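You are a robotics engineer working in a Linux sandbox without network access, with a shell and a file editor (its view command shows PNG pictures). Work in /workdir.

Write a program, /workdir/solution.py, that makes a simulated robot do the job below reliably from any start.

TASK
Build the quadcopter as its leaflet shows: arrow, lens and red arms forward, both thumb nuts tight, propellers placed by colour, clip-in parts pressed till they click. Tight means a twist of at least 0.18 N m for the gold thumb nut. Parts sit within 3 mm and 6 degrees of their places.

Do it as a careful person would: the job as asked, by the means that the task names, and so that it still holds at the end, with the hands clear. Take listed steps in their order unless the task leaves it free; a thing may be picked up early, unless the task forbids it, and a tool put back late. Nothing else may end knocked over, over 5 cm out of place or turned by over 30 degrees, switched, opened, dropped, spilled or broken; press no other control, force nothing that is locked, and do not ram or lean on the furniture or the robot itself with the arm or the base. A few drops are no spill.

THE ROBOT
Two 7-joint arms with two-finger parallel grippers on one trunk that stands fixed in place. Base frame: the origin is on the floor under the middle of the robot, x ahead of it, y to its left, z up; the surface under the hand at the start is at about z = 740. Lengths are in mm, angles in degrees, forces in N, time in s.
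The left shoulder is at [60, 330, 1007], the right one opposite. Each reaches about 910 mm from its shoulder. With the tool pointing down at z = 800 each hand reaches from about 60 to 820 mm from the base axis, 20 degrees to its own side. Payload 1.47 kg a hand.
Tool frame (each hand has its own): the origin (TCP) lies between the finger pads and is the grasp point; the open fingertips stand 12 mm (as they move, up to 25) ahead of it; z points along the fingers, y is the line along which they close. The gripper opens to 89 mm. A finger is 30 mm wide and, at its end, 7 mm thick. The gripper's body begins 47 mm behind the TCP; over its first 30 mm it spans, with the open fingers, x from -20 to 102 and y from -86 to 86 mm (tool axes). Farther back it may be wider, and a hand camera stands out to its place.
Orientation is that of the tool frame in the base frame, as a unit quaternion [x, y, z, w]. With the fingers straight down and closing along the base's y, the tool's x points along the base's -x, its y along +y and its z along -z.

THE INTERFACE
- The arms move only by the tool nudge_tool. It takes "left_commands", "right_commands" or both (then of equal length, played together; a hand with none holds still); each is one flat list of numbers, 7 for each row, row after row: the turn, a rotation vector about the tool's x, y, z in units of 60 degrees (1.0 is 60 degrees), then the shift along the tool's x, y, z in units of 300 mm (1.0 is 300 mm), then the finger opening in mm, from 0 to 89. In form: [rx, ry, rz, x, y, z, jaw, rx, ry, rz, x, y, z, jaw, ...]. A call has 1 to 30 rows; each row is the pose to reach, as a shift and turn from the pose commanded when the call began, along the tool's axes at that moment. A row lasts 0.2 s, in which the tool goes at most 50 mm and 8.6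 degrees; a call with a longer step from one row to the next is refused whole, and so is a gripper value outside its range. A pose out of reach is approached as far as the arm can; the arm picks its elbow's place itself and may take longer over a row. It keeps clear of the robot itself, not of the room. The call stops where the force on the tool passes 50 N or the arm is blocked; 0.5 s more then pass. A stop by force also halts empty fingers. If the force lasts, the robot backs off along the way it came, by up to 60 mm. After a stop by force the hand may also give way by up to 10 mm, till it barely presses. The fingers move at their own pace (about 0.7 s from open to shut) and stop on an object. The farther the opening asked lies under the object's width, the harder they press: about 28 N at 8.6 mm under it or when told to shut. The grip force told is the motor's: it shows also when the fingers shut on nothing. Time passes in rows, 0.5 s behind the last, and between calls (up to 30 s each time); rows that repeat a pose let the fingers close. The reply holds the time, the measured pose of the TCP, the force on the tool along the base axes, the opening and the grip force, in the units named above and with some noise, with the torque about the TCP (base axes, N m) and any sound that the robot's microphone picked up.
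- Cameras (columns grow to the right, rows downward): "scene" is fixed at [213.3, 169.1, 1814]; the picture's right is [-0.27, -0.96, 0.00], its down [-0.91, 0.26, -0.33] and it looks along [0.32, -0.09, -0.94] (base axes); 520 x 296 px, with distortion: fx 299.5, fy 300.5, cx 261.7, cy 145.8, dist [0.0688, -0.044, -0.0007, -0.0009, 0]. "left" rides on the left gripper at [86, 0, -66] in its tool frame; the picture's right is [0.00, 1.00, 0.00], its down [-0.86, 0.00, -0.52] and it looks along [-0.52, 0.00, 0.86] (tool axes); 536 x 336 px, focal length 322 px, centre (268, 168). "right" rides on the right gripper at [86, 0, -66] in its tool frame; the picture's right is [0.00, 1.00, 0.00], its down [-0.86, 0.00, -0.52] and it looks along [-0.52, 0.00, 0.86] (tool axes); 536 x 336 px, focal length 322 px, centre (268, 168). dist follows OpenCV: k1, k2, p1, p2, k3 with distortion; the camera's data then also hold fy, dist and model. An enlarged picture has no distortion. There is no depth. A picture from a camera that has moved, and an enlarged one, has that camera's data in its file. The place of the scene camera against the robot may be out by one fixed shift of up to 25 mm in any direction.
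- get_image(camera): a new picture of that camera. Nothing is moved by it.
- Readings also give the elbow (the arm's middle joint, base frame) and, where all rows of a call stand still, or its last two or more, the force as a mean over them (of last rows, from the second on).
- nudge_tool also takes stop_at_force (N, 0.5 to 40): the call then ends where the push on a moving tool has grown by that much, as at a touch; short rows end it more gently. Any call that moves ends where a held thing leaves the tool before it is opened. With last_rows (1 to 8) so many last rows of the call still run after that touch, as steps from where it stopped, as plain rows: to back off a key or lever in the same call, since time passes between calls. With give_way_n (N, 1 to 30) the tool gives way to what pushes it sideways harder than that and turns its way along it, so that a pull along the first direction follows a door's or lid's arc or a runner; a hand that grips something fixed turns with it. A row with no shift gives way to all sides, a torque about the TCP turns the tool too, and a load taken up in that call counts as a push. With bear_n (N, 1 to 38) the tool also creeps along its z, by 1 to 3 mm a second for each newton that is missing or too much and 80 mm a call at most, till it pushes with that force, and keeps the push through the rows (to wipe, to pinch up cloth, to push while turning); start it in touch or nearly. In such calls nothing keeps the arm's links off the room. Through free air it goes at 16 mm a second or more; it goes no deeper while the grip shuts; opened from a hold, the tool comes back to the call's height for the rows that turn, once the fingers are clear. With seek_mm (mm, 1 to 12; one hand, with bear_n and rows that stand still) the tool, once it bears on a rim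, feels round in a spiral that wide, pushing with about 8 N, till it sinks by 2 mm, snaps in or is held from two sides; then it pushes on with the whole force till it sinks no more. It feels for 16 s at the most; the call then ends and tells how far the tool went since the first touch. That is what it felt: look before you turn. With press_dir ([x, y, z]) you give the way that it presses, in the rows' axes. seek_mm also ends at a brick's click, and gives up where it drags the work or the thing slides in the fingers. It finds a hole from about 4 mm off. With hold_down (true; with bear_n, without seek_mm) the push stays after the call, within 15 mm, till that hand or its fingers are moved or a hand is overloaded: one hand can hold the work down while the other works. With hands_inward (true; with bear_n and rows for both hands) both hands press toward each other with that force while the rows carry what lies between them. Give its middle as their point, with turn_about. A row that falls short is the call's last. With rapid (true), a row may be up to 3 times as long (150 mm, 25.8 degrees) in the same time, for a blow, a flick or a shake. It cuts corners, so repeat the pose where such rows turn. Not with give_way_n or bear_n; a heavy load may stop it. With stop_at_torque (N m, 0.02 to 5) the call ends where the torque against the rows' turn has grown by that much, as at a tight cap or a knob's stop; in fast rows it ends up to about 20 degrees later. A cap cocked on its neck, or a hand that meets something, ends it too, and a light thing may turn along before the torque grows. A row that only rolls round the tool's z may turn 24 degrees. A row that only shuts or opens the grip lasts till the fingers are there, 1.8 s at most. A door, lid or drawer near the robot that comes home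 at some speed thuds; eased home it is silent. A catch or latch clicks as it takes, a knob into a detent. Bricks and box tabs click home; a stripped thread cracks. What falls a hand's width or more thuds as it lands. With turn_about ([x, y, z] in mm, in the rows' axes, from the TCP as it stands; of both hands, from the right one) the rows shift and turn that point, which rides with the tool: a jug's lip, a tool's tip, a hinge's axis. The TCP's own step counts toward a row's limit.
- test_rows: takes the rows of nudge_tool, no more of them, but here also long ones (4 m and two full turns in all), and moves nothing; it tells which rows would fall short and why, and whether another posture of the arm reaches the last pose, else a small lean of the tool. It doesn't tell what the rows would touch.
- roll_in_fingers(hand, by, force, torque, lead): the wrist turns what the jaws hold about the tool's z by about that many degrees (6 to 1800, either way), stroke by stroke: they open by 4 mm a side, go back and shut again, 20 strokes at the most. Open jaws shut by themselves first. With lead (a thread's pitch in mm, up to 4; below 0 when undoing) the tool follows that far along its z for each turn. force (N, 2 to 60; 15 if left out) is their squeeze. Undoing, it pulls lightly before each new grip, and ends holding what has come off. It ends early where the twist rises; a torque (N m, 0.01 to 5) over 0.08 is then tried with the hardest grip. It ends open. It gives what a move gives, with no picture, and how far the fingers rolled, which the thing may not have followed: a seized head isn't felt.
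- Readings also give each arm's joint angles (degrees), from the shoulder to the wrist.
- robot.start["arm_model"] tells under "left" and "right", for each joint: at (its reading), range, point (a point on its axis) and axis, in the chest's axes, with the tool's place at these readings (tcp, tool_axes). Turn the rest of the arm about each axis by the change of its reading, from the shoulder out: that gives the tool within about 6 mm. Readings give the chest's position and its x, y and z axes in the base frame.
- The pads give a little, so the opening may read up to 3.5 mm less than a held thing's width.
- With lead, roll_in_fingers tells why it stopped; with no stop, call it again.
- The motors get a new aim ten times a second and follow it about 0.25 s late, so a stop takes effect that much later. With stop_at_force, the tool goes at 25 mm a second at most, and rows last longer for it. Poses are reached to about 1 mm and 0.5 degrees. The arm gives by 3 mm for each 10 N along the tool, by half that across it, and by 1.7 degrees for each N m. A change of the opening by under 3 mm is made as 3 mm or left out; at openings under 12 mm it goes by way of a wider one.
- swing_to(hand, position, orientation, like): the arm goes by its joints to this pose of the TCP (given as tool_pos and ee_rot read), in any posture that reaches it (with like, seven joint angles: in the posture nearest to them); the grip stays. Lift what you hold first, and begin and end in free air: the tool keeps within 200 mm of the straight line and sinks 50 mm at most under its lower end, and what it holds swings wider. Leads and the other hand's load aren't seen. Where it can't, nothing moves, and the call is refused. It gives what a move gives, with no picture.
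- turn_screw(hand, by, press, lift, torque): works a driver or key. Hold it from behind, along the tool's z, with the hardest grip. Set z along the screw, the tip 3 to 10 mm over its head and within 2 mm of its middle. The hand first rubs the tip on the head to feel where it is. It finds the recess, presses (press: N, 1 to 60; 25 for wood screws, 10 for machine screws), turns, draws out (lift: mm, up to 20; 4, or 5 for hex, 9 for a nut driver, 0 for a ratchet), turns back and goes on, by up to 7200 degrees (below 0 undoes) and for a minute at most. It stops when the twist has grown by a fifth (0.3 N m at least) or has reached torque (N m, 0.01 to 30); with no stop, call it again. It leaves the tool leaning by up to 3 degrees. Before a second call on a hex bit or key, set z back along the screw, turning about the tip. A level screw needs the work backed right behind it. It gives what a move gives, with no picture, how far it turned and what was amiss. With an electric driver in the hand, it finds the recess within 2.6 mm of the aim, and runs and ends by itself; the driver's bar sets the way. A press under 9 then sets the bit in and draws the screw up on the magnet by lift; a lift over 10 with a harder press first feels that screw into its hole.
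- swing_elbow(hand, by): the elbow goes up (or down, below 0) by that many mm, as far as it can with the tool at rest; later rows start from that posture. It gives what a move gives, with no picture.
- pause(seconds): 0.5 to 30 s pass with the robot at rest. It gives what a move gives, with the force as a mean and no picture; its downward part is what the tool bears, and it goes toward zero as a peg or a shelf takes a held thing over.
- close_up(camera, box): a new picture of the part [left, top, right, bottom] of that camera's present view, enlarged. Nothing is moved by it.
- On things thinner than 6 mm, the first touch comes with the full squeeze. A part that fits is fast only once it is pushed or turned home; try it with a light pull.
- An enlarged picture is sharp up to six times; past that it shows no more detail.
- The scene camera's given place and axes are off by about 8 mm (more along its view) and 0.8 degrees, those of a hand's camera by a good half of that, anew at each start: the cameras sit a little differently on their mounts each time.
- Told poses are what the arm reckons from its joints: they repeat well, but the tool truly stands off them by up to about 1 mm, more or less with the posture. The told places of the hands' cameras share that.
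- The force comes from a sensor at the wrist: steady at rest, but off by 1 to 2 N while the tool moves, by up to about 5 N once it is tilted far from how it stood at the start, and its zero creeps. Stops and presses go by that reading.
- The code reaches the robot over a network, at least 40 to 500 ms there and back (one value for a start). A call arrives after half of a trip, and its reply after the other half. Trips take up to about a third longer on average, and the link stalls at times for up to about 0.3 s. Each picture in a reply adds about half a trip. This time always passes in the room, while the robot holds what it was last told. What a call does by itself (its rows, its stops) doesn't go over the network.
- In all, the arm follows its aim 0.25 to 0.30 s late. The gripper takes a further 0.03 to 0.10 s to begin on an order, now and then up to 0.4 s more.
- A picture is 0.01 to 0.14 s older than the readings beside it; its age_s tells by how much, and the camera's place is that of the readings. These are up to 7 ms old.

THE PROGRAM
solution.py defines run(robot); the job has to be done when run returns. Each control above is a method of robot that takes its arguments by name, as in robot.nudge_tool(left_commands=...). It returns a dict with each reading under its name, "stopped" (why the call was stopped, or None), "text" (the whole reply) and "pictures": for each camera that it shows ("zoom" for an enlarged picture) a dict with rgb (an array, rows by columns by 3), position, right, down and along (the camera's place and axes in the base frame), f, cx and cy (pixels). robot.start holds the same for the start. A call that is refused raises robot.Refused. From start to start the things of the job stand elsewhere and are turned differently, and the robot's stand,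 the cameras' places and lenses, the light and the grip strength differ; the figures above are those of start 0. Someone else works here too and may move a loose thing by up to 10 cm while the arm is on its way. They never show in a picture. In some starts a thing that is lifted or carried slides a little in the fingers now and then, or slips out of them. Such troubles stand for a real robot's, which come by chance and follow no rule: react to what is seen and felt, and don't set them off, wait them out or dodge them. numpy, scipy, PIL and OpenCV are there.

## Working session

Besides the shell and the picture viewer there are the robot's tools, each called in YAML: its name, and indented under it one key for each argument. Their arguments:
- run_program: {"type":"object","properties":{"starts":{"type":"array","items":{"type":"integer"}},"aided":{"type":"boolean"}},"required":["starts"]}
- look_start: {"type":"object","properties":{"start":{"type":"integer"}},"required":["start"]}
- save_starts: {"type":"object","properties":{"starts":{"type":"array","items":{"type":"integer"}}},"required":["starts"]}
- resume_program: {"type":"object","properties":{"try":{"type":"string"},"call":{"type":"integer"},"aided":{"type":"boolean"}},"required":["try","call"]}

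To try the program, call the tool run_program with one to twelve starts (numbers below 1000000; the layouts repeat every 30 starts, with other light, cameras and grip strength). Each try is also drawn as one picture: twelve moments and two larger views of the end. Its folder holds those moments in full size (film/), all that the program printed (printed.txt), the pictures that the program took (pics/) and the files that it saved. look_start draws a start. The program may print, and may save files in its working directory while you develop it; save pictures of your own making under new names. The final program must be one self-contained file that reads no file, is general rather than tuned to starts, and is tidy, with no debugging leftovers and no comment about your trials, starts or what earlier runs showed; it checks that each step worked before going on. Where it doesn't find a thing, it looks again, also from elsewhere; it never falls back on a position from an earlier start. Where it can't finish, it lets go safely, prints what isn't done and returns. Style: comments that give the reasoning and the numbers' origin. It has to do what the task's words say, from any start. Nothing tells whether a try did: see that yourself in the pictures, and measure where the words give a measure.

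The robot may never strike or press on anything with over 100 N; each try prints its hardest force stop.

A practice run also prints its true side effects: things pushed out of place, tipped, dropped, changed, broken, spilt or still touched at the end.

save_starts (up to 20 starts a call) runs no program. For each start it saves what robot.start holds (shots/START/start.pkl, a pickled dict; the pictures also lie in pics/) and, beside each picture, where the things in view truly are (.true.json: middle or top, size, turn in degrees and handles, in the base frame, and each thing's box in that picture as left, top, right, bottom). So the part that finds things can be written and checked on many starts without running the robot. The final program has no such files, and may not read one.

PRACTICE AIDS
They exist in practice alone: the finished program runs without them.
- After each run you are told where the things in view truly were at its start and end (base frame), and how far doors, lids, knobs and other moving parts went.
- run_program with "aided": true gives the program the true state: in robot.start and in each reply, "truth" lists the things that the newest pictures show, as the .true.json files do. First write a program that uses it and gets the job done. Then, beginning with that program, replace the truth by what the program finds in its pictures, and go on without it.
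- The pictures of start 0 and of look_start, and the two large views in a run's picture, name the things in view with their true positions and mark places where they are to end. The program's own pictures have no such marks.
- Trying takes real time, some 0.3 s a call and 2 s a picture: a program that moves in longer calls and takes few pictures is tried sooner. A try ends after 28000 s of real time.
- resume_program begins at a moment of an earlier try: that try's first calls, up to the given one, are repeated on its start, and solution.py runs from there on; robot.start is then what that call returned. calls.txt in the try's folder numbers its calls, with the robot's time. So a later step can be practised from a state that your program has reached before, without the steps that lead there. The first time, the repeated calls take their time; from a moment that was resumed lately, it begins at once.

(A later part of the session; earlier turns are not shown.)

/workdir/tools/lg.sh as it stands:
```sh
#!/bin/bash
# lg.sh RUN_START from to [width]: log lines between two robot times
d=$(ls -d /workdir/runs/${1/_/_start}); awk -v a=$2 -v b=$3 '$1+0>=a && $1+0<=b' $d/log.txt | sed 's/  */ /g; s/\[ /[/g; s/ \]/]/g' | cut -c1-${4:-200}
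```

```bash
cd /workdir && cat src/a_geometry.py tools/dbg.py tools/off.py tools/xr.py tools/vf.py
```

```text
"""Builds the quadcopter of the leaflet with two arms and their hand cameras."""
import functools
import heapq
import itertools
import re

import cv2
import numpy as np
from scipy.optimize import least_squares
from scipy.spatial import ConvexHull, cKDTree
from scipy.spatial.transform import Rotation

# ---------------------------------------------------------------------------
# Poses are 4 x 4 matrices; lengths are in mm and angles in degrees.
# ---------------------------------------------------------------------------
X, Y, Z = np.eye(3)


def pose(p=(0, 0, 0), R=None):
    T = np.eye(4)
    T[:3, 3] = p
    if R is not None:
        T[:3, :3] = R
    return T


def shift(x=0.0, y=0.0, z=0.0):
    return pose((x, y, z))


def turn(axis, degrees):
    return pose(R=cv2.Rodrigues(np.radians(degrees) * unit(axis))[0])


def inv(T):
    return pose(-T[:3, :3].T @ T[:3, 3], T[:3, :3].T)


def carry(T, points):
    return np.asarray(points, float) @ T[:3, :3].T + T[:3, 3]


def norm(v):
    return np.linalg.norm(v, axis=-1)


def unit(v):
    v = np.asarray(v, float)
    return v / np.maximum(norm(v), 1e-12)[..., None]


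def twist(T):
    """A pose as six numbers: rotation vector (radians), then shift."""
    return np.r_[Rotation.from_matrix(T[:3, :3]).as_rotvec(), T[:3, 3]]


def untwist(v):
    return pose(v[3:], cv2.Rodrigues(np.array(v[:3], float))[0])


def angle_between(a, b):
    return np.degrees(np.arccos(np.clip(unit(a) @ unit(b), -1, 1)))


def gap(A, B):
    """Distance and angle between two poses."""
    v = twist(inv(A) @ B)
    return norm(v[3:]), np.degrees(norm(v[:3]))


def heading(v):
    return np.degrees(np.arctan2(v[1], v[0]))


def wrap(degrees):
    return (degrees + 180) % 360 - 180


def turned_about(T, point, rotation):
    """T turned about a point, by a rotation given in the outer frame."""
    return pose(point) @ rotation @ pose(-np.asarray(point)) @ T


def swing(a, b):
    """The least rotation that takes direction a to direction b."""
    axis = np.cross(unit(a), unit(b))
    if norm(axis) < 1e-9:
        axis = np.cross(a, X if abs(unit(a)[0]) < 0.9 else Y)
    return turn(axis, angle_between(a, b))


class Shape:
    """A union of convex solids, each given as (colour, corner points).

    It serves the vision (outlines and what hides them) and the planning
    (what a finger would touch) alike.
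    """

    def __init__(self, solids):
        self.solids = [(colour, np.asarray(points, float)) for colour, points in solids]
        self.colours = [colour for colour, _ in solids]
        planes, self.first, samples = [], [], []
        for index, (_, points) in enumerate(self.solids):
            hull = ConvexHull(points)
            self.first.append(sum(map(len, planes)))
            _, faces = np.unique(hull.equations.round(4), axis=0, return_index=True)
            planes.append(hull.equations[faces])
            for i, neighbours in enumerate(hull.neighbors):
                for k, j in enumerate(neighbours):
                    n1, n2 = hull.equations[i, :3], hull.equations[j, :3]
                    if j < i or n1 @ n2 > 0.9999:
                        continue
                    a, b = points[np.delete(hull.simplices[i], k)]
                    count = max(1, round(norm(b - a) / 2.0))
                    samples += [np.r_[a + (b - a) * (m + 0.5) / count, unit(b - a), n1, n2,
                                      norm(b - a) / count, index] for m in range(count)]
        self.planes = np.vstack(planes).astype(np.float32)
        # One row for every 2 mm of edge: place, direction, both faces' normals, length, solid.
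        self.edges = np.array(samples)
        self.points = np.vstack([points for _, points in self.solids])
        self.low, self.high = self.points.min(0), self.points.max(0)
        self.middle = (self.low + self.high) / 2
        self.radius = norm(self.points - self.middle).max()
        probes = np.vstack([self.points, self.edges[:, :3]])
        self.probes = probes[np.unique(np.round(probes / 2), axis=0, return_index=True)[1]]

    def cast(self, eye, rays):
        """For each ray from the eye: distance to the first solid hit (or inf) and its index."""
        slope = rays.astype(np.float32) @ self.planes[:, :3].T
        slope[np.abs(slope) < 1e-7] = 1e-7
        along = -(self.planes[:, :3] @ eye + self.planes[:, 3]).astype(np.float32) / slope
        enter = np.maximum.reduceat(np.where(slope < 0, along, -np.inf), self.first, axis=1)
        leave = np.minimum.reduceat(np.where(slope > 0, along, np.inf), self.first, axis=1)
        enter = np.where((enter < leave) & (enter > 0), enter, np.inf)
        return enter.min(1), enter.argmin(1)

    def clearance(self, points):
        """A lower bound of each point's distance from the shape; negative inside."""
        heights = points.astype(np.float32) @ self.planes[:, :3].T + self.planes[:, 3]
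        return np.maximum.reduceat(heights, self.first, axis=1).min(1)


def room(shape, T, others, enough=8.0):
    """The least distance from a shape at T to any of the other (shape, pose) pairs, up to enough."""
    least = enough
    for other, place in others:
        into = inv(place) @ T
        if norm(carry(into, shape.middle) - other.middle) < shape.radius + other.radius + least:
            for solid, points in ((other, carry(into, shape.probes)), (shape, carry(inv(into), other.probes))):
                near = points[np.all((points > solid.low - least) & (points < solid.high + least), axis=1)]
                if len(near):
                    least = min(least, float(solid.clearance(near).min()))
    return least


def lowest(shape, T):
    return carry(T, shape.points)[:, 2].min()


def prism(outline, z0, z1):
    return [(x, y, z) for x, y in outline for z in (z0, z1)]


def rectangle(width, length, x=0.0, y=0.0, corner=0.0):
    """Outline of a rectangle, with rounded corners of that radius."""
    if not corner:
        return [(x + a * width / 2, y + b * length / 2) for a in (-1, 1) for b in (-1, 1)]
    return [(x + a * (width / 2 - corner + corner * np.cos(t)), y + b * (length / 2 - corner + corner * np.sin(t)))
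            for a in (-1, 1) for b in (-1, 1) for t in np.radians([0, 30, 60, 90])]


def circle(diameter, x=0.0, y=0.0, sides=20):
    # The polygon is made a little larger, so that it is as often outside the circle as inside.
    r = diameter / 2 * (1 + (np.pi / sides) ** 2 / 3)
    return [(x + r * np.cos(t), y + r * np.sin(t)) for t in np.arange(sides) * 2 * np.pi / sides]


def bevelled(outline, z0, z1, bevel):
    """A prism whose top edge is broken by that much."""
    outline = np.array(outline)
    middle, half = outline.mean(0), np.ptp(outline, axis=0) / 2
    return prism(outline, z0, z1 - bevel) + prism(middle + (outline - middle) * (1 - bevel / half), z1, z1)[::2]


def walls(width, length, thickness, z0, z1, y=0.0):
    """The four walls of an open teal frame with these outer measures."""
    return [("teal", prism(outline, z0, z1)) for s in (-1, 1) for outline in (
        rectangle(thickness, length, s * (width - thickness) / 2, y),
        rectangle(width, thickness, 0, y + s * (length - thickness) / 2))]
# ---- development wrapper: logs and pictures ----
import pickle,re,time,sys,os,traceback
np.set_printoptions(precision=1,suppress=True,linewidth=170)
LOGF=open('log.txt','w'); DEP=[0]; NOW=[0.0,0]; PN=[0]
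def log(*a): print('%4.0f'%NOW[0],' '*DEP[0]+' '.join(map(str,a)),file=LOGF,flush=True)
def extra(r):
    return ' | '.join(l[:230] for l in r['text'].split('\n') if not re.match(r'(time|left_|right_|chest|truth|(left|right) joints allow)',l) and l.strip() and 'picture' not in l)
def show(T): return '%s y%.0f t%.0f'%(T[:3,3],heading(T[:3,0]),angle_between(T[:3,2],Z))
def rel(A,B):
    v=twist(inv(A)@B); return 'd%s r%s'%(v[3:],np.degrees(v[:3]))
SN={id(k.shape):k.name for k in PARTS+BOARDS}
def brief(v):
    if isinstance(v,Hand): return v.name
    if isinstance(v,Thing): return '%s@%s'%(v.kind.name,show(v.T))
    if isinstance(v,(Step,Kind)): return v.name
    if isinstance(v,Pick): return 'Pick(%s w%.0f mid%s lean%.0f inpart%.0f roll%.0f spare%d cost%.1f)'%(v.hand.name,v.grasp.pinch.width,v.grasp.pinch.middle,lean_of(v.thing.T@v.T),lean_of(v.grasp.T),v.hand.roll(v.thing.T@v.T),v.spare,v.cost)+' skew%.0f'%gap(v.T,v.grasp.T)[1]*int(gap(v.T,v.grasp.T)[1]>1)
    if isinstance(v,np.ndarray) and v.shape==(4,4): return show(v)
    if isinstance(v,Fit): return 'Fit(%.2f)'%v.share
    if isinstance(v,tuple): return '('+', '.join(map(brief,v))+')'
    if isinstance(v,list): return '[%d]'%len(v)
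    if isinstance(v,(bool,int,float,str,np.bool_)) or v is None: return str(v)
    return ''
TRUTH=[]
TN={'hub plate':'hub','top plate':'top plate','red arm':'red motor','white arm':'white motor','orange propeller':'orange','green propeller':'green','battery':'battery','thumb nut':'nut','nose camera':'camera','GPS mast':'mast','flight controller':'controller','quad':'hub'}
def vs_truth(name,T):
    if name not in TN or not TRUTH: return ''
    m=carry(T,KN['hub plate' if name=='quad' else name].shape.middle); c=[t for t in TRUTH if TN[name] in t['name']]
    if not c: return 'T?'
    t=min(c,key=lambda t:norm(m-t['centre'])); d=m-t['centre']
    return 'ERR[%d %d %d|%d|%d]'%(*np.round(d),round((heading(T[:3,0])-t['yaw']+45)%90-45),round(angle_between(T[:3,2],Z)-t['tilt']))
_call=Rig.call
def call(self,control,**k):
    NOW[1]+=1
    try: r=_call(self,control,**k)
    except Exception as e:
        log('#%d'%NOW[1],control,'REFUSED',str(e)[:200]); raise
    NOW[0]=self.time; x=extra(r).replace('the force on the tool changed by as much as was asked; the commanded pose now lies on the row\'s line, as far along as the tool got','touch')
    if x and not x.endswith('touch') and control not in('close_up','get_image'):
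        h=self.left if 'left_commands' in k or k.get('hand')=='left' else self.right
        log('#%d'%NOW[1],control,x,'F',h.force,'open',h.opening)
    if 'pictures' in r and r['pictures']: self.lastpic=list(r['pictures'].values())[0]; TRUTH[:]=r.get('truth') or []
    return r
Rig.call=call
PICS=[]
_picture=Hand.picture
def picture(self,*a,**k):
    p=_picture(self,*a,**k); PN[0]+=1; p.n=PN[0]; p.drawn=[]
    pickle.dump(dict(data={k:v for k,v in self.rig.lastpic.items() if k!='rgb'},jpg=cv2.imencode('.png',p.raw)[1],correction=self.correction,grey=self.grey,opening=self.opening,hand=self.name),open('p%03d.pkl'%p.n,'wb'))
    if TRUTH: pickle.dump(TRUTH,open('t%03d.pkl'%p.n,'wb'))
    return p
Hand.picture=picture
FITS=open('fits.pkl','wb'); QUIET=[0]
_fit=fit_pose
def pack(bodies): return [(SN.get(id(s)) or s.solids,T) for s,T in bodies]
def fit_pose(shape,T,pictures,prior,reaches=(4,2,1)):
    f=_fit(shape,T,pictures,prior,reaches)
    if not QUIET[0] and not (sys._getframe(1).f_code.co_name=='check_load' and reaches[0]==4):
        log('fit',SN.get(id(shape),'quad'),[p.n for p in pictures],'%.2f/%.0f'%(f.share,f.matched),rel(T,f.T),vs_truth(SN.get(id(shape),'quad'),f.T))
        pickle.dump(dict(kind=SN.get(id(shape),'quad'),solids=None if id(shape) in SN else shape.solids,T=T,out=f.T,prior=prior,reaches=reaches,pics=[(p.n,p.camera,pack(p.hands),pack(p.blockers)) for p in pictures]),FITS); FITS.flush()
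    return f
def quiet(fn,say=None):
    def w(*a,**k):
        QUIET[0]+=1
        try: r=fn(*a,**k)
        finally: QUIET[0]-=1
        if say and not QUIET[0]: say(a,r)
        return r
    return w
recognise=quiet(recognise,lambda a,r:log('recognise',a[0].name,r and ('%.2f/%.0f'%(r.share,r.matched),show(r.T))))
calibrate=quiet(calibrate,lambda a,r:log('calibrate',[p.n for p in a[0]],rel(np.eye(4),r[0]),show(r[1]),r[2:]))
Bench.take_stock=quiet(Bench.take_stock,lambda a,r:log('stock',[p.n for p in a[1]],'; '.join('%s %s%s'%(t.kind.name,t.middle.round(),'%.2f'%t.fit.share if hasattr(t,'fit') else '') for t in a[0].things if t.step is None and t.kind in a[2]),'MISSING',[k.name for k in a[2] if len(a[0].all_of(k))<k.count]))
def traced(cls,name,result=False,inner=False):
    fn=getattr(cls,name)
    def w(self,*a,**k):
        if QUIET[0]: return fn(self,*a,**k)
        t0=time.process_time(); s=name+'('+', '.join(filter(None,map(brief,a)))+')'
        if not result: log(s,'#%d'%NOW[1])
        DEP[0]+=1; QUIET[0]+=inner
        try: r=fn(self,*a,**k)
        except Exception as e:
            if not hasattr(e,'logged'): e.logged=1; log('TROUBLE',e,'in',name, '' if isinstance(e,Trouble) else traceback.format_exc())
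            raise
        finally: DEP[0]-=1; QUIET[0]-=inner
        if result: log(name if len(s)>60 else s,'->',brief(r),'%.1fs'%(time.process_time()-t0) if time.process_time()-t0>1 else '')
        return r
    setattr(cls,name,w)
for n in ('locate','take','put_down','hand_over','insert','settle_hub','look_again','tighten','press_on','empty_hands','mount','get_to_know','straighten','grip'):
    if hasattr(Builder,n): traced(Builder,n)
for n in ('relay','handover','site','meeting','on_nut','on_beam'): traced(Planner,n,True,True)
def snapshot(b,name):
    rig=b.rig
    st=dict(start={k:v for k,v in rig.robot.start.items() if k not in('pictures','text','truth')},calls=NOW[1],clicks=rig.clicks,
        hands={h.name:(h.correction,h.grey,h.parked) for h in rig.hands},level=b.bench.level,leaflets=[s.solids for s,_ in b.bench.leaflets],
        things=[(t.kind.name,{k:(STEPS.index(v) if k=='step' and v else v) for k,v in t.__dict__.items() if k not in('kind','fit')}) for t in b.bench.things],kept=pack(b.bench.kept_free))
    st['start']['pictures']={k:dict(v,rgb=v['rgb'][:,:,:0]) for k,v in rig.robot.start['pictures'].items()}
    pickle.dump(st,open(name+'.pkl','wb'))
KN={k.name:k for k in PARTS+BOARDS}
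class Fake:
    def __init__(s,robot,start): s.r=robot; s.start=start
    def __getattr__(s,n): return getattr(s.r,n)
def restore(robot,f):
    st=pickle.load(open(f,'rb')); b=Builder(Fake(robot,st['start'])); NOW[1]=st['calls']; b.rig.clicks=st.get('clicks',0); b.ready=True
    if robot is not None: b.rig.call('pause',seconds=.5)
    for h in b.rig.hands: h.correction,h.grey,h.parked=st['hands'][h.name]; h.jaw=h.opening
    b.bench.level=st['level']; b.bench.leaflets=[(Shape(s),np.eye(4)) for s in st['leaflets']]
    b.bench.kept_free=[(KN[n].shape,T) for n,T in st['kept']]
    for n,d in st['things']:
        t=Thing(KN[n],None); t.__dict__.update(d); t.step=None if t.step is None else STEPS[t.step]; t.seat=np.eye(4) if n=='hub plate' else t.seat; t.home=d.get('home',t.seat); b.bench.things.append(t)
    return b
_mount=Builder.mount
def mount(self,step):
    snapshot(self,'s%02d_%d'%(STEPS.index(step),NOW[1])); return _mount(self,step)
Builder.mount=mount
_settle=Builder.settle_hub
def settle(self):
    snapshot(self,'s_hub_%d'%NOW[1]); return _settle(self)
Builder.settle_hub=settle
_again=Builder.look_again
def again(self):
    snapshot(self,'s_look_%d'%NOW[1]); return _again(self)
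Builder.look_again=again
def print(*a,**k):
    if k.get('file'): return __builtins__['print'](*a,**k) if isinstance(__builtins__,dict) else __builtins__.print(*a,**k)
    sys.stdout.write('%.0f '%NOW[0]+' '.join(map(str,a))+'\n')
# offline harness: exec solution (dev build) in a scratch dir
import os,sys,glob,subprocess
os.environ['OMP_NUM_THREADS']='1'
os.makedirs('/tmp/off',exist_ok=True); os.chdir('/tmp/off')
G={}
for f in sorted(glob.glob('/workdir/src/*.py'))+['/workdir/tools/dbg.py']:
    exec(compile(open(f).read(),f,'exec'),G)
G['print']=print
globals().update({k:v for k,v in G.items() if not k.startswith('__')})
def run(robot):
    b=restore(robot,'/workdir/runs/020_start102/s14_672.pkl')
    print(b.go_on())
# vf.py RUNDIR PICNUM[:kindprefix]... [-r refit] [-s scale] [-c cols] [-n no overlay]: shows the last fit that used each picture
import sys; sys.path.insert(0,'/workdir/tools')
from dev import *
S=load_src(); KN={k.name:k for k in S['PARTS']+S['BOARDS']}
def pic(run,n):
    d=pk('%s/p%03d.pkl'%(run,n)); data=dict(d['data'],rgb=cv2.imdecode(np.frombuffer(d['jpg'],np.uint8),1))
    p=S['Picture'](data,d['correction'],d['grey']); p.n=n; p.hands=[(S['fingers'](round(d['opening'])),p.tool)]; return p
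def unpack(L): return [(KN[s].shape if isinstance(s,str) else S['Shape'](s),T) for s,T in L]
def fits(run):
    f=open(run+'/fits.pkl','rb'); L=[]
    while True:
        try: L.append(pickle.load(f))
        except Exception: return L
def pics_of(run,F):
    L=[]
    for n,cam,hands,bl in F['pics']:
        p=pic(run,n); p.camera=cam; p.hands=unpack(hands); p.blockers=unpack(bl); L.append(p)
    return L
def rel(A,B):
    v=S['twist'](S['inv'](A)@B); return 'd%s r%s'%(v[3:].round(1),np.degrees(v[:3]).round(1))
def rundir(r): return r if os.path.isdir(r) else glob.glob('/workdir/runs/'+r.replace('_','_start') if '_' in r else '/workdir/runs/'+r+'*')[0]
if __name__=='__main__':
    a=sys.argv[1:]; opt=lambda k,d:(lambda i:(a.pop(i),float(a.pop(i)))[1])(a.index(k)) if k in a else d
    flag=lambda k:(a.remove(k) or True) if k in a else False
    sc=opt('-s',1.4); cols=int(opt('-c',2)); refit=flag('-r'); no=flag('-n')
    run=rundir(a[0]); FS=fits(run); ims=[]
    for w in a[1:]:
        n,_,k=w.partition(':'); n=int(n)
        c=[F for F in FS if n in [q[0] for q in F['pics']] and F['kind'].startswith(k)]
        if not c or no: p=pic(run,n); ims.append(draw(S,p,[],sc)); continue
        F=c[0 if refit else -1]; P=pics_of(run,F); T=F['out']; sh=KN[F['kind']].shape if F['kind'] in KN else S['Shape'](F['solids'])
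        if refit:
            f=S['fit_pose'](sh,F['T'],P,F['prior'],F['reaches']); T=f.T; print(n,F['kind'],'%.2f/%.0f'%(f.share,f.matched),rel(F['T'],T))
        ims.append(draw(S,[p for p in P if p.n==n][0],[(sh,T)],sc,1.5))
    grid(ims,cols)
```

```bash
cd /workdir && cat runs/026_start157/printed.txt | head -20; tools/lg.sh 026_157 60 235 230
```

```text
219 Trouble: the quadcopter isn't where it was.
227 Trouble: something lies where the flight controller was to be put down.
273 Trouble: the flight controller no longer lies as it did.
376 Trouble: the fingers didn't close on the flight controller as they should.
431 Trouble: the quadcopter isn't where it was.
438 Trouble: something lies where the flight controller was to be put down.
452 Not done: flight controller, front right arm, front left arm, rear left arm, rear right arm, top plate, front thumb nut, rear thumb nut, battery, GPS mast, nose camera, front right propeller, rear left propeller, front left propeller, rear right propeller.
 60 calibrate [12, 13, 14, 15, 16] d[0.1 3.4 1.6] r[-0.2 -0.1 -0.4] [539. -9.3 739.8] y88 t0 (5,)
 60 stock [1, 2, 3, 4, 5, 6] hub plate [536. -9. 764.]0.70; arm board [705. 340. 750.]0.84; propeller board [647. -274. 754.]0.90; top plate [903. 348. 758.]0.87; red arm [458. 188. 765.]0.75; red arm [681. 339. 779.]0.69; white a
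 60 settle_hub() #35
 60 site() -> [420. 20. 739.6] y15 t0 
 60 locate(red arm@[455.8 183.8 734.4] y-105 t5, left) #35
 90 fit red arm [17, 18] 0.90/895 d[0. 1. -0.2] r[2. 0. 0.1] 
 90 relay(red arm@[456.8 183.6 734.2] y-105 t5, [3]) -> Pick(left w18 mid[-16. 0. 27.] lean5 inpart0 roll89 spare8 cost0.8) 
 90 take(Pick(left w18 mid[-16. 0. 27.] lean5 inpart0 roll89 spare8 cost0.8), [2]) #39
 90 grip(Pick(left w18 mid[-16. 0. 27.] lean5 inpart0 roll89 spare8 cost0.8), [2]) #39
 94 fit red arm [19] 0.91/410 d[-0.7 -0.1 0.8] r[-0.1 -0. -0.] 
 94 fit red arm [17, 18, 19] 0.90/1293 d[0.8 0. -0.8] r[0. -0.2 0.1] 
 102 fit red arm [20] 0.99/153 d[-0.5 0.1 0.3] r[-0.4 0.2 -0.] 
 102 put_down(left, [368.1 300. 739.6] y180 t0) #47
 113 take(Pick(right w80 mid[0. 0. 10.3] lean0 inpart0 roll-36 spare8 cost1.6), [0]) #52
 113 grip(Pick(right w80 mid[0. 0. 10.3] lean0 inpart0 roll-36 spare8 cost1.6), [0]) #52
 122 fit hub plate [21] 0.74/684 d[-0.2 -0.3 -0.6] r[-0.1 -0.1 -0.1] 
 130 fit hub plate [22] 0.91/399 d[-0.1 0. -0.7] r[-0.3 -0.2 0.1] 
 130 put_down(right, [420. 20. 739.6] y-165 t0) #62
 144 fit quad [23] 0.78/956 d[-0.3 0.2 -0.1] r[-0.1 0.1 -0.1] 
 144 mount(flight controller) #70
 144 locate(flight controller@[895.5 -314.3 738.2] y96 t3, right) #70
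 156 fit flight controller [24, 25] 0.93/334 d[0.5 1.5 2.8] r[3.2 -2.2 0.8] 
 156 relay(flight controller@[893.8 -313.9 740.9] y97 t0, [1]) -> Pick(right w32 mid[0. 0. 11.] lean30 inpart30 roll7 spare8 cost2.3) 
 156 take(Pick(right w32 mid[0. 0. 11.] lean30 inpart30 roll7 spare8 cost2.3), [2]) #74
 156 grip(Pick(right w32 mid[0. 0. 11.] lean30 inpart30 roll7 spare8 cost2.3), [2]) #74
 162 fit flight controller [26] 0.88/167 d[-0. -0.1 -0.5] r[-0.3 0. 0.] 
 162 fit flight controller [24, 25, 26] 0.91/500 d[0. 0. 0.4] r[0.1 -0.1 -0.] 
 170 fit flight controller [27] 0.99/134 d[-0.2 -0.9 -0.9] r[-0.8 0.1 -0.7] 
 170 put_down(right, [390. -260. 739.6] y150 t0) #82
 183 locate(flight controller@[390.7 -259.3 739.9] y150 t0, right) #87
 191 fit flight controller [28, 29] 0.99/372 d[0. 0.4 0.4] r[-0.6 0.6 0.2] 
 191 take(Pick(right w32 mid[0. 0. 11.] lean1 inpart0 roll-42 spare8 cost1.0), [2]) #92
 191 grip(Pick(right w32 mid[0. 0. 11.] lean1 inpart0 roll-42 spare8 cost1.0), [2]) #92
 195 fit flight controller [30] 1.00/188 d[0.1 0.2 -0.4] r[0.3 0.3 -0.2] 
 195 fit flight controller [28, 29, 30] 0.99/558 d[-0.1 -0.1 0.2] r[0. -0.1 0.1] 
 203 fit flight controller [31] 0.97/127 d[-0.2 0.1 -0.] r[-0.1 0.5 0.2] 
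 203 insert(right, flight controller) #100
 206 fit flight controller [32] 0.98/92 d[-0.1 0.1 -0.1] r[0.2 0.6 -0.1] 
 206 fit quad [32] 0.79/728 d[-0.1 -0.1 -0.5] r[0. 0. 0.] 
 206 fit hub plate [32] 0.79/729 d[0. 0. -0.] r[0. 0. -0.] 
 216 PUSH 9.4:0 5.1:-0 5.1:2 4.9:6 4.8:8 4.7:10 4.6:14 [-4.3 -5. 13.8]
 217 #111 nudge_tool heard: snap F [2.4 0.9 1.8] open 31.8
 219 fit flight controller [33] 0.63/58 d[0.2 0. 0.1] r[0.1 -0.7 0.] 
 219 fit quad [33] 0.12/107 d[0.4 -0.7 0.3] r[-0.1 -0. -0.2] 
 219 fit hub plate [33] 0.10/92 d[0. -0.6 0.] r[-0.1 0. -0.] 
 219 TROUBLE the quadcopter isn't where it was in insert 
 219 empty_hands() #113
 221 put_down(right, [390. -260. 739.6] y180 t0) #114
 227 TROUBLE something lies where the flight controller was to be put down in put_down 
 227 empty_hands() #117
 228 put_down(right, [310. -200. 739.6] y-90 t0) #118
```

```bash
cd /workdir && tools/lg.sh 026_168 100 260 200 | cut -c1-200; cat runs/026_start168/printed.txt | head; ls runs/026_start168 | grep -v '^p[0-9]' | head -30
```

```text
 107 fit quad [19] 0.72/891 d[0.1 -0.1 -0.1] r[-0.1 -0. -0.2] 
 107 mount(flight controller) #51
 107 locate(flight controller@[637. -467.5 740.3] y-144 t1, right) #51
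 117 fit flight controller [20, 21] 0.99/354 d[-0.5 0. -0.9] r[0.9 1.5 0.] 
 117 take(Pick(right w32 mid[0. 0. 11.] lean1 inpart0 roll-40 spare8 cost1.3), [2]) #56
 117 grip(Pick(right w32 mid[0. 0. 11.] lean1 inpart0 roll-40 spare8 cost1.3), [2]) #56
 122 fit flight controller [22] 0.99/186 d[-0. 0.2 -0.6] r[0.8 -0.5 0.] 
 122 fit flight controller [20, 21, 22] 0.98/535 d[0.1 -0.1 0.5] r[-0.6 0.1 -0.] 
 130 fit flight controller [23] 0.76/97 d[-0. 0.3 0.2] r[0.5 0.1 0.2] 
 130 insert(right, flight controller) #64
 132 #65 swing_to heard: thud | stopped (right hand): the held thing left the tool; the commanded pose is now the measured one F [-1.4 0.6 -1.6] open 0.0
 132 TROUBLE the right arm was stopped on its way in insert 
 132 empty_hands() #65
 132 put_down(right, [390. -400. 739.1] y-90 t0) #65
 135 TROUBLE the flight controller slipped out of the fingers in put_down 
 135 empty_hands() #66
 135 look_again() #66
 158 fit quad [27, 28] 0.65/1194 d[-0.3 0.8 0.4] r[-0.1 0.1 0.3] 
 158 fit top plate [25] 0.99/808 d[0.1 0.1 -0.6] r[0.3 0. -0.5] 
 158 fit red arm [24, 27] 0.70/708 d[1.2 0.1 1.8] r[0.1 -0.3 0.] 
 158 fit red arm [25, 26] 0.51/345 d[0.5 1.4 0.4] r[1.1 0.4 0.5] 
 158 fit white arm [24, 25] 0.75/636 d[0.7 -0. 0.5] r[0.1 0.1 0.] 
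 158 fit white arm [25, 26] 0.81/769 d[0.3 0.1 0.1] r[-0.2 -0.2 -0.3] 
 158 fit orange propeller [28, 27] 0.96/599 d[-0.3 0. -0.6] r[-0. 0. 0.] 
 158 fit orange propeller [29, 28] 0.95/346 d[0.2 -0. 0.8] r[-0.1 -0. 0.] 
 158 fit green propeller [28, 27] 0.93/647 d[-0.1 0. -0.6] r[-0.2 0.2 -0.] 
 158 fit green propeller [28, 29] 0.46/195 d[0.1 -0.3 -0.3] r[-0.2 0. -0.1] 
 158 fit battery [29] 0.97/268 d[0.1 -0. 0.] r[0.1 0. -0.] 
 158 fit thumb nut [29, 26] 0.84/177 d[-0.2 0.3 0.2] r[1.2 0.3 0.1] 
 158 fit thumb nut [29] 1.00/102 d[0.1 -0.1 0.1] r[0.1 0.1 -0.] 
 158 fit nose camera [29] 0.97/128 d[0.2 -0. -0.2] r[0. 0. 0.] 
 158 fit GPS mast [29] 1.00/246 d[-0.5 0.1 0.1] r[0.3 0.5 0.7] 
 158 stock [24, 25, 26, 27, 28, 29] top plate [888. 348. 756.]0.97; red arm [427. 198. 766.]0.74; red arm [677. 292. 777.]0.60; white arm [558. 304. 777.]0.78; white arm [732. 291. 777.]0.81; orange p
 168 fit quad [30, 31, 32] 0.65/2296 d[0. -0.1 0.3] r[-0.1 -0.1 0.] 
 168 stock [30, 31, 32] top plate [888. 348. 756.]0.97; red arm [427. 198. 766.]0.74; red arm [677. 292. 777.]0.60; white arm [558. 304. 777.]0.78; white arm [732. 291. 777.]0.81; orange propeller [42
 207 fit quad [39] 0.84/999 d[-0.2 -0.4 -0.7] r[-0.1 0.2 -0.2] 
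 207 fit top plate [35, 36] 0.90/1215 d[0.9 -0.2 1.1] r[0.4 0.9 0.1] 
 207 fit red arm [38, 37] 0.77/724 d[-0.2 0.6 -1.3] r[0.6 -0.5 -0.1] 
 207 fit red arm [36, 37, 34] 0.78/898 d[0.5 -0.1 0.6] r[-0.6 -0.4 0.7] 
 207 fit white arm [37, 34] 0.74/520 d[0.5 -0.4 2.1] r[-0.2 0.6 0.2] 
 207 fit white arm [36, 35] 0.63/445 d[0.6 2. 1.8] r[3.4 -0.5 -0.2] 
 207 fit orange propeller [39, 40, 44] 0.99/946 d[-0. -0.2 -0.7] r[-0.2 0.1 0.1] 
 207 fit orange propeller [43, 40, 41] 0.95/823 d[0.4 -0.3 1.7] r[-1.2 0.5 0.3] 
 207 fit green propeller [40, 39] 0.96/496 d[0.3 -0.1 -0.3] r[-1.2 -0.3 0.] 
 207 fit green propeller [40, 43, 41] 0.44/392 d[0.3 0.2 0.3] r[1. -1.3 -0.7] 
 207 fit battery [42, 43] 0.81/469 d[-0. -0.1 0.4] r[-0.7 -0.4 0.1] 
 207 fit thumb nut [41, 42] 0.88/167 d[0.6 -0.6 -2.8] r[-1.7 -0.5 -0.5] 
 207 fit thumb nut [42, 43, 41] 0.94/296 d[0. -0.2 0.5] r[0.4 0.6 0.6] 
 207 fit nose camera [41, 42] 0.93/249 d[1.4 -0.8 -2.1] r[-1.4 -1.8 -0.9] 
 207 fit GPS mast [42] 1.00/237 d[0.8 -1.3 1.2] r[0.5 1. 0.5] 
 207 stock [33, 34, 35, 36, 37, 38, 39, 40, 41, 42, 43, 44] top plate [888. 348. 756.]0.97; red arm [427. 198. 766.]0.74; red arm [677. 292. 777.]0.60; white arm [558. 304. 777.]0.78; white arm [732. 
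 207 mount(flight controller) #112
 207 TROUBLE no flight controller is in sight in mount 
 207 empty_hands() #112
 207 look_again() #112
 234 fit quad [48, 49] 0.62/1079 d[0.1 0.3 0.6] r[0.1 -0. 0.4] 
 234 fit top plate [46, 47] 0.96/1308 d[0.4 0. 0.6] r[0.1 0. -0.] 
 234 fit red arm [45, 48] 0.73/742 d[0.6 -0. -0.1] r[0.1 -0.4 0.] 
 234 fit red arm [46, 47] 0.56/532 d[0.1 -0.4 0.5] r[-0.1 -0. 0.2] 
 234 fit white arm [45, 46, 47] 0.72/698 d[0. -0. -0.1] r[-0.3 -0.1 -0.] 
 234 fit white arm [46, 47] 0.80/761 d[-0. 0.4 0.4] r[0.8 0. -0.2] 
 234 fit orange propeller [49, 48] 0.97/664 d[-0.1 -0.1 -0.3] r[-0. -0.1 0.] 
 234 fit orange propeller [50, 48] 0.91/418 d[-0.2 -0.1 -0.5] r[0.1 -0.4 0.1] 
 234 fit green propeller [49, 48] 0.95/659 d[0.2 -0.1 -0.3] r[-0.1 0. -0.1] 
 234 fit green propeller [49, 50, 48] 0.45/315 d[0. 0.4 -0.9] r[-1.1 0.3 0.8] 
 234 fit battery [50] 0.97/270 d[0. 0.1 0.1] r[0.1 -0.2 -0.1] 
 234 fit thumb nut [50] 1.00/95 d[0.3 0.2 -0.] r[1.1 -0.2 -0.1] 
 234 fit thumb nut [50] 1.00/102 d[0.1 -0.1 0.1] r[0.1 0.2 0.] 
 234 fit nose camera [50, 47] 0.64/145 d[0.1 -0.3 -0.5] r[-0.3 0.2 -0.3] 
 234 fit GPS mast [50] 1.00/244 d[-0.4 0.4 0.1] r[0.1 0. 0.6] 
 234 stock [45, 46, 47, 48, 49, 50] top plate [888. 348. 756.]0.97; red arm [427. 198. 766.]0.74; red arm [677. 292. 777.]0.60; white arm [558. 304. 777.]0.78; white arm [732. 291. 777.]0.81; orange p
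 244 fit quad [51, 52, 53] 0.62/2129 d[-0.1 0.4 -0.1] r[0.2 -0.2 -0.2] 
 244 stock [51, 52, 53] top plate [888. 348. 756.]0.97; red arm [427. 198. 766.]0.74; red arm [677. 292. 777.]0.60; white arm [558. 304. 777.]0.78; white arm [732. 291. 777.]0.81; orange propeller [42
132 Trouble: the right arm was stopped on its way.
135 Trouble: the flight controller slipped out of the fingers.
207 Trouble: no flight controller is in sight.
282 Trouble: no flight controller is in sight.
352 Trouble: no flight controller is in sight.
424 Trouble: no flight controller is in sight.
429 Not done: flight controller, front right arm, front left arm, rear left arm, rear right arm, top plate, front thumb nut, rear thumb nut, battery, GPS mast, nose camera, front right propeller, rear left propeller, front left propeller, rear right propeller.
calls.txt
film
film.png
fits.pkl
log.txt
pics
printed.txt
s00_112.pkl
s00_158.pkl
s00_204.pkl
s00_250.pkl
s00_51.pkl
s_hub_35.pkl
s_look_112.pkl
s_look_158.pkl
s_look_204.pkl
s_look_66.pkl
solution.py
```

```bash
cd /workdir && cat runs/026_start164/printed.txt | head -20; tools/lg.sh 026_164 150 420 210
```

```text
184 Trouble: the left arm was stopped on its way.
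186 Trouble: the red arm slipped out of the fingers.
275 Trouble: the front right arm isn't on its seat.
358 Trouble: the front right arm isn't on its seat.
429 Trouble: the front right arm isn't on its seat.
498 Trouble: the front right arm isn't on its seat.
503 Not done: front right arm, front left arm, rear left arm, rear right arm, top plate, front thumb nut, rear thumb nut, battery, GPS mast, nose camera, front right propeller, rear left propeller, front left propeller, rear right propeller.
 155 #75 nudge_tool heard: snap F [-3.7 -3.5 16.1] open 32.1
 155 PUSH 10.7:0 1.9:1 1.7:4 1.4:6 1.4:9 1.3:12 1.2:14 0.2:16 CLICK [-3.8 -3.7 15.8]
 161 mount(front right arm) #79
 161 locate(red arm@[413.1 239.8 736.3] y-147 t6, left) #79
 170 fit red arm [25, 26] 0.91/888 d[-2.2 1. -2.5] r[1. 0.7 0.2] 
 170 take(Pick(left w18 mid[-16. 0. 27.] lean5 inpart0 roll43 spare8 cost0.6), [2]) #84
 170 grip(Pick(left w18 mid[-16. 0. 27.] lean5 inpart0 roll43 spare8 cost0.6), [2]) #84
 173 fit red arm [27] 0.91/409 d[-0.1 -0.3 0.3] r[-0.3 -0.3 -0.1] 
 173 fit red arm [25, 26, 27] 0.91/1304 d[0.2 0.2 -0.3] r[0.2 0.1 0.1] 
 181 fit red arm [28] 0.98/153 d[0.3 -0. -0.1] r[-0.3 -0.2 -0.1] 
 181 insert(left, front right arm) #92
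 184 #93 swing_to stopped (left hand): the held thing left the tool; the commanded pose is now the measured one F [-0.9 -1.1 0.4] open 0.0
 184 TROUBLE the left arm was stopped on its way in insert 
 184 empty_hands() #93
 184 put_down(left, [388.1 320. 739.7] y180 t0) #93
 186 TROUBLE the red arm slipped out of the fingers in put_down 
 186 empty_hands() #94
 186 look_again() #94
 204 fit quad [32, 29] 0.51/962 d[-0.5 0. -0.8] r[-0.3 -0. -0.1] 
 204 fit top plate [30] 0.98/787 d[0.3 1. -0.3] r[0.1 -0.1 0.1] 
 204 fit red arm [30, 31] 0.77/405 d[0.5 1.3 0.5] r[1.2 0.1 0.4] 
 204 fit white arm [30, 29] 0.84/496 d[1.4 1.2 -1.] r[-0.3 1.5 1.3] 
 204 fit white arm [30] 0.87/446 d[0.3 0.4 0.3] r[0.1 0.7 0.1] 
 204 fit orange propeller [33, 32] 0.97/644 d[0.7 0.4 1.8] r[0.1 -0.3 0.] 
 204 fit orange propeller [34, 31] 0.77/324 d[-0.5 -0.6 1.1] r[-0.3 0.7 0.3] 
 204 fit green propeller [34, 32, 33] 0.97/642 d[1.6 1.8 4.] r[-0.4 1.7 -0.8] 
 204 fit green propeller [32, 33] 0.90/595 d[-0.1 0.2 -0.3] r[0.8 -0.7 -0.2] 
 204 fit battery [32, 31] 0.63/355 d[-0.5 0.3 -1.9] r[0.2 1. 0.] 
 204 fit thumb nut [31, 34] 0.65/138 d[-0.1 0.5 -0.] r[-0.1 -0.4 -0.1] 
 204 fit thumb nut [34] 0.97/93 d[-0.3 0.4 0.1] r[0.2 -0.7 0.1] 
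 204 fit nose camera [31, 32] 0.90/224 d[0.3 -1.1 -1.7] r[0.2 -0.4 -0.2] 
 204 fit GPS mast [34] 0.91/226 d[-0.6 0.2 -0.3] r[-0.1 -0.8 0.1] 
 204 stock [29, 30, 31, 32, 33, 34] top plate [875. 414. 759.]0.97; red arm [685. 405. 777.]0.72; white arm [630. 409. 779.]0.82; white arm [741. 401. 777.]0.81; orange propeller [517. -202. 760.]0.89; orange p
 204 mount(front right arm) #107
 204 locate(red arm@[683.6 407.9 746.2] y85 t3, left) #107
 216 fit red arm [35, 36] 0.77/696 d[-0.3 -1.6 -0.2] r[-3.2 1.4 0.8] 
 216 take(Pick(left w18 mid[-16. 0. 27.] lean0 inpart0 roll81 spare8 cost0.9), [2]) #112
 216 grip(Pick(left w18 mid[-16. 0. 27.] lean0 inpart0 roll81 spare8 cost0.9), [2]) #112
 220 fit red arm [37] 0.96/372 d[0.5 0.2 0.4] r[-0.3 -0. -0.1] 
 220 fit red arm [35, 36, 37] 0.82/1036 d[-0.6 0. -0.8] r[0.2 0.2 0.1] 
 228 fit red arm [38] 0.91/266 d[0.6 -0. 0.6] r[0.2 0. 0.1] 
 228 insert(left, front right arm) #120
 233 fit red arm [39] 0.89/259 d[0.2 0.2 0.2] r[0.2 -0.1 -0.1] 
 233 fit quad [39] 0.62/256 d[2.4 -0.5 -1.1] r[-0. -0. 0.] 
 233 fit hub plate [39] 0.63/259 d[-0. -0. -0.1] r[0. -0.1 0.1] 
 246 PUSH 22.6:0 17.1:1 16.0:1 6.9:1 6.8:3 6.6:7 6.6:8 6.6:10 [-2. 0.7 9.9]
 259 fit quad [40, 41] 0.63/1073 d[-0.2 -1.3 -1.5] r[0.1 -0.3 -0.5] 
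 259 fit red arm [40, 41] 0.68/557 d[0.8 1.2 2.4] r[1.1 2.8 -0.8] 
 259 fit red arm [40, 41] 0.73/613 d[-0.4 0.8 1.] r[1.5 4.2 -0.2] 
 259 fit red arm [40, 41] 0.73/611 d[-0.9 0.5 -1.1] r[1.4 4.9 0.] 
 259 fit red arm [40, 41] 0.67/561 d[-1.1 -0.2 -3.] r[0.8 5. 0.1] 
 259 fit red arm [40, 41] 0.56/449 d[0.2 -1.5 -3.1] r[0.2 2.7 -0.7] 
 259 press_on(red arm@[468.6 68.6 738.8] y29 t0, 9) #139
 263 fit quad [42] 0.66/650 d[0. 0.1 -1.3] r[0.2 -0.3 0.] 
 263 fit hub plate [42] 0.68/562 d[-0. -0. -0.1] r[0.1 -0.1 -0.1] 
 272 PUSH 34.4:0 4.3:0 4.2:2 4.1:5 3.9:7 4.0:10 [-2.5 1.3 9.6]
 275 TROUBLE the front right arm isn't on its seat in mount 
 275 empty_hands() #150
 275 look_again() #150
 295 fit quad [46, 43] 0.50/864 d[-2.5 0.4 0.2] r[-0.2 -0. 0.2] 
 295 fit top plate [44] 0.98/790 d[-0.2 0.4 -0.2] r[0.1 0. 0.] 
 295 fit red arm [46, 43] 0.65/400 d[-0.6 2.8 1.3] r[0.4 -2.2 4.4] 
 295 fit white arm [44] 0.69/195 d[0.4 -0.1 0.2] r[-0.1 -0.3 0.] 
 295 fit white arm [44] 0.85/438 d[-0.2 -0.1 0.4] r[-0.6 0.4 0.] 
 295 fit orange propeller [46, 47] 0.96/640 d[0.5 0.3 1.7] r[-0. -0.2 0.1] 
 295 fit orange propeller [48, 45, 46] 0.74/687 d[-0.2 0.1 -0.2] r[0.2 -0.1 -0.] 
 295 fit green propeller [48, 46, 47] 0.96/848 d[1.9 1.8 4.5] r[-1.4 0.3 -0.] 
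 295 fit green propeller [46, 47, 48] 0.87/705 d[0.4 0.4 -1.] r[1.2 -1.5 -0.5] 
 295 fit battery [46, 45, 47] 0.71/305 d[0.6 -0.3 0.3] r[-2.3 -1.9 0.3] 
 295 fit thumb nut [45, 48] 0.67/141 d[0.1 -0.3 0.5] r[-0.1 -0.2 -0.] 
 295 fit thumb nut [48, 45] 0.67/119 d[0.2 -0. 1.2] r[0.3 -0.6 0.2] 
 295 fit nose camera [45, 46] 0.89/220 d[-0.1 -0.7 -1.] r[0.6 -0. -0.2] 
 295 fit GPS mast [48] 0.95/218 d[-0.3 -0. 0.1] r[-0.1 0.7 -0.1] 
 295 stock [43, 44, 45, 46, 47, 48] top plate [875. 414. 759.]0.97; white arm [630. 409. 779.]0.82; white arm [741. 401. 777.]0.81; orange propeller [517. -202. 760.]0.89; orange propeller [669. -200. 758.]0.73
 295 mount(front right arm) #163
 295 locate(red arm@[468.7 68.6 739.2] y29 t1, right) #163
 302 fit red arm [49, 50] 0.45/411 d[-0.7 1. 6.2] r[0.2 -1.8 0.] 
 302 recognise red arm ('0.82/750', '[468.7 70. 748.1] y29 t6')
 302 recognise red arm ('0.82/750', '[468.7 70. 748.1] y29 t6')
 302 recognise red arm ('0.82/750', '[468.7 70.1 748.1] y29 t6')
 302 recognise red arm ('0.23/188', '[469.2 66.4 769.6] y30 t7')
 302 recognise red arm ('0.24/93', '[472.2 61.7 789.] y31 t4')
 302 take(Pick(right w18 mid[-16. 0. 27.] lean6 inpart0 roll-16 spare8 cost0.7), [2]) #167
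 302 grip(Pick(right w18 mid[-16. 0. 27.] lean6 inpart0 roll-16 spare8 cost0.7), [2]) #167
 309 fit red arm [51] 0.85/367 d[-0. 0.3 0.3] r[0.2 0.1 0.1] 
 309 fit red arm [49, 50, 51] 0.83/1120 d[0. -0.1 -0.1] r[-0.1 -0.1 -0.1] 
 316 fit quad [52] 0.61/230 d[0.9 0. 0.4] r[-0.1 -0.1 -0.4] 
 318 fit red arm [53] 0.86/250 d[-0.2 0.2 -0.6] r[0.1 0.3 0.2] 
 318 insert(right, front right arm) #176
 321 fit red arm [54] 0.79/230 d[0. 0.1 -0.1] r[0.1 -0. -0.] 
 321 fit quad [54] 0.62/275 d[0.1 -0.2 0.2] r[0. -0.1 0.] 
 321 fit hub plate [54] 0.62/274 d[0. 0. -0.] r[0. -0.1 -0.] 
 330 PUSH 22.5:0 6.7:1 6.7:3 6.5:7 6.5:8 6.5:10 [-1.1 -1.7 9.6]
 341 fit quad [55, 56] 0.68/1114 d[0.3 -0.1 0.5] r[0.1 -0.2 0.1] 
 341 fit red arm [55, 56] 0.35/331 d[0.6 -0.2 3.1] r[-1.2 1.1 -0.5] 
 341 fit red arm [55, 56] 0.72/663 d[-0.9 0.6 2.] r[1.9 5.1 0.3] 
 341 fit red arm [55, 56] 0.73/674 d[-0.9 0.6 -0.9] r[1.9 5.2 0.2] 
 341 fit red arm [55, 56] 0.70/647 d[-1.2 0.6 -3.7] r[1.9 5.2 0.3] 
 341 fit red arm [55, 56] 0.33/303 d[0.2 -0.4 -2.7] r[1.4 1.1 -0.5] 
 341 press_on(red arm@[467.7 69. 740.5] y29 t0, 9) #193
 345 fit quad [57] 0.72/568 d[-0.3 0.4 0.2] r[-0. -0.1 -0.] 
 345 fit hub plate [57] 0.71/545 d[0. 0. 0.] r[0. -0.1 -0.] 
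 355 PUSH 34.6:0 3.7:1 3.7:2 3.5:6 3.4:9 3.2:11 [-2.3 -2.6 11.]
 358 TROUBLE the front right arm isn't on its seat in mount 
 358 empty_hands() #204
 358 look_again() #204
 383 fit quad [61, 58] 0.45/823 d[0. 0.1 1.5] r[0. 0. 0.5] 
 383 fit top plate [59] 0.99/795 d[-0.4 -0.2 -0.3] r[-0.1 -0.1 -0.1] 
 383 fit red arm [61, 58, 60] 0.56/398 d[-1.1 1.3 0.6] r[0.1 -2.3 4.7] 
 383 fit white arm [59] 0.77/292 d[0. -0.1 0.1] r[-0.5 -0. -0.1] 
 383 fit white arm [59, 60] 0.91/629 d[-0.3 0.1 0.1] r[-0.4 -0.2 -0.2] 
 383 fit orange propeller [61, 62, 63] 0.94/935 d[0.1 0.4 2.8] r[-0.2 0.8 -0.2] 
 383 fit orange propeller [63, 60, 61] 0.74/713 d[-0.6 -0.3 -0.5] r[0.3 -0. 0.] 
 383 fit green propeller [63, 61] 0.97/633 d[1.7 1.7 5.1] r[0.3 0.7 -0.3] 
 383 fit green propeller [61, 62, 63] 0.86/779 d[0.6 -0.1 -1.2] r[-0.5 -1.3 -0.3] 
 383 fit battery [61, 60] 0.81/222 d[-0.1 0.9 -0.2] r[0.8 -0.2 0.1] 
 383 fit thumb nut [60, 63, 61] 0.76/243 d[0.5 0.7 -1.] r[0.3 -0.6 -0.4] 
 383 fit thumb nut [63, 60] 0.68/119 d[0.3 0.1 -0.5] r[0.6 -0.6 0.2] 
 383 fit nose camera [60, 61] 0.91/170 d[0.2 -1. -0.9] r[-0.3 -0.6 0.] 
 383 fit GPS mast [63] 0.95/235 d[-0.7 -0.2 0.3] r[0. 0. 0.1] 
 383 stock [58, 59, 60, 61, 62, 63] top plate [875. 414. 759.]0.97; white arm [630. 409. 779.]0.82; white arm [741. 401. 777.]0.81; orange propeller [517. -202. 760.]0.89; orange propeller [669. -200. 758.]0.73
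 383 mount(front right arm) #218
 383 locate(red arm@[467.6 69.4 740.2] y29 t0, right) #218
 390 fit red arm [64, 65] 0.34/310 d[-0.1 -1.1 4.6] r[-0.8 -2.5 -0.3] 
 390 recognise red arm ('0.80/695', '[468.6 70.2 747.8] y29 t5')
 390 recognise red arm ('0.79/691', '[468.6 70.2 747.9] y29 t5')
 390 recognise red arm ('0.79/691', '[468.6 70.2 747.9] y29 t5')
 390 recognise red arm ('0.17/129', '[469.2 66.8 769.6] y29 t0')
 390 recognise red arm ('0.17/59', '[476.3 66. 788.6] y29 t9')
 390 take(Pick(right w18 mid[-16. 0. 27.] lean5 inpart0 roll-16 spare8 cost0.7), [2]) #222
 390 grip(Pick(right w18 mid[-16. 0. 27.] lean5 inpart0 roll-16 spare8 cost0.7), [2]) #222
 397 fit red arm [66] 0.84/365 d[0.1 -0.1 0.2] r[0.1 0.2 0.1] 
 397 fit red arm [64, 65, 66] 0.81/1049 d[-0.1 0.1 -0.2] r[-0.1 -0.1 -0.1] 
 404 fit quad [67] 0.60/216 d[0. 0.2 0.3] r[-0. -0.1 -0.4] 
 406 fit red arm [68] 0.85/247 d[-0.3 0.1 -0.2] r[-0.1 0.3 0.3] 
 406 insert(right, front right arm) #231
 409 fit red arm [69] 0.82/237 d[0. 0.1 -0.] r[0.1 -0. -0.1] 
 409 fit quad [69] 0.61/274 d[0.3 -0. 0.5] r[-0.1 -0. -0.1] 
 409 fit hub plate [69] 0.61/275 d[0. 0. 0.] r[-0. -0. 0.] 
 419 PUSH 21.6:0 6.8:1 6.7:3 6.6:7 6.5:8 6.5:9 [-2. -1.1 9.2]
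```

```bash
cd /workdir && python3 tools/vf.py 026_164 29 32 40 41 -n -s 1.3 && cp view/m.png view/m1.png; python3 tools/vf.py 026_168 29 42 41 43 -n -s 1.3
```

```text
(no output)
```

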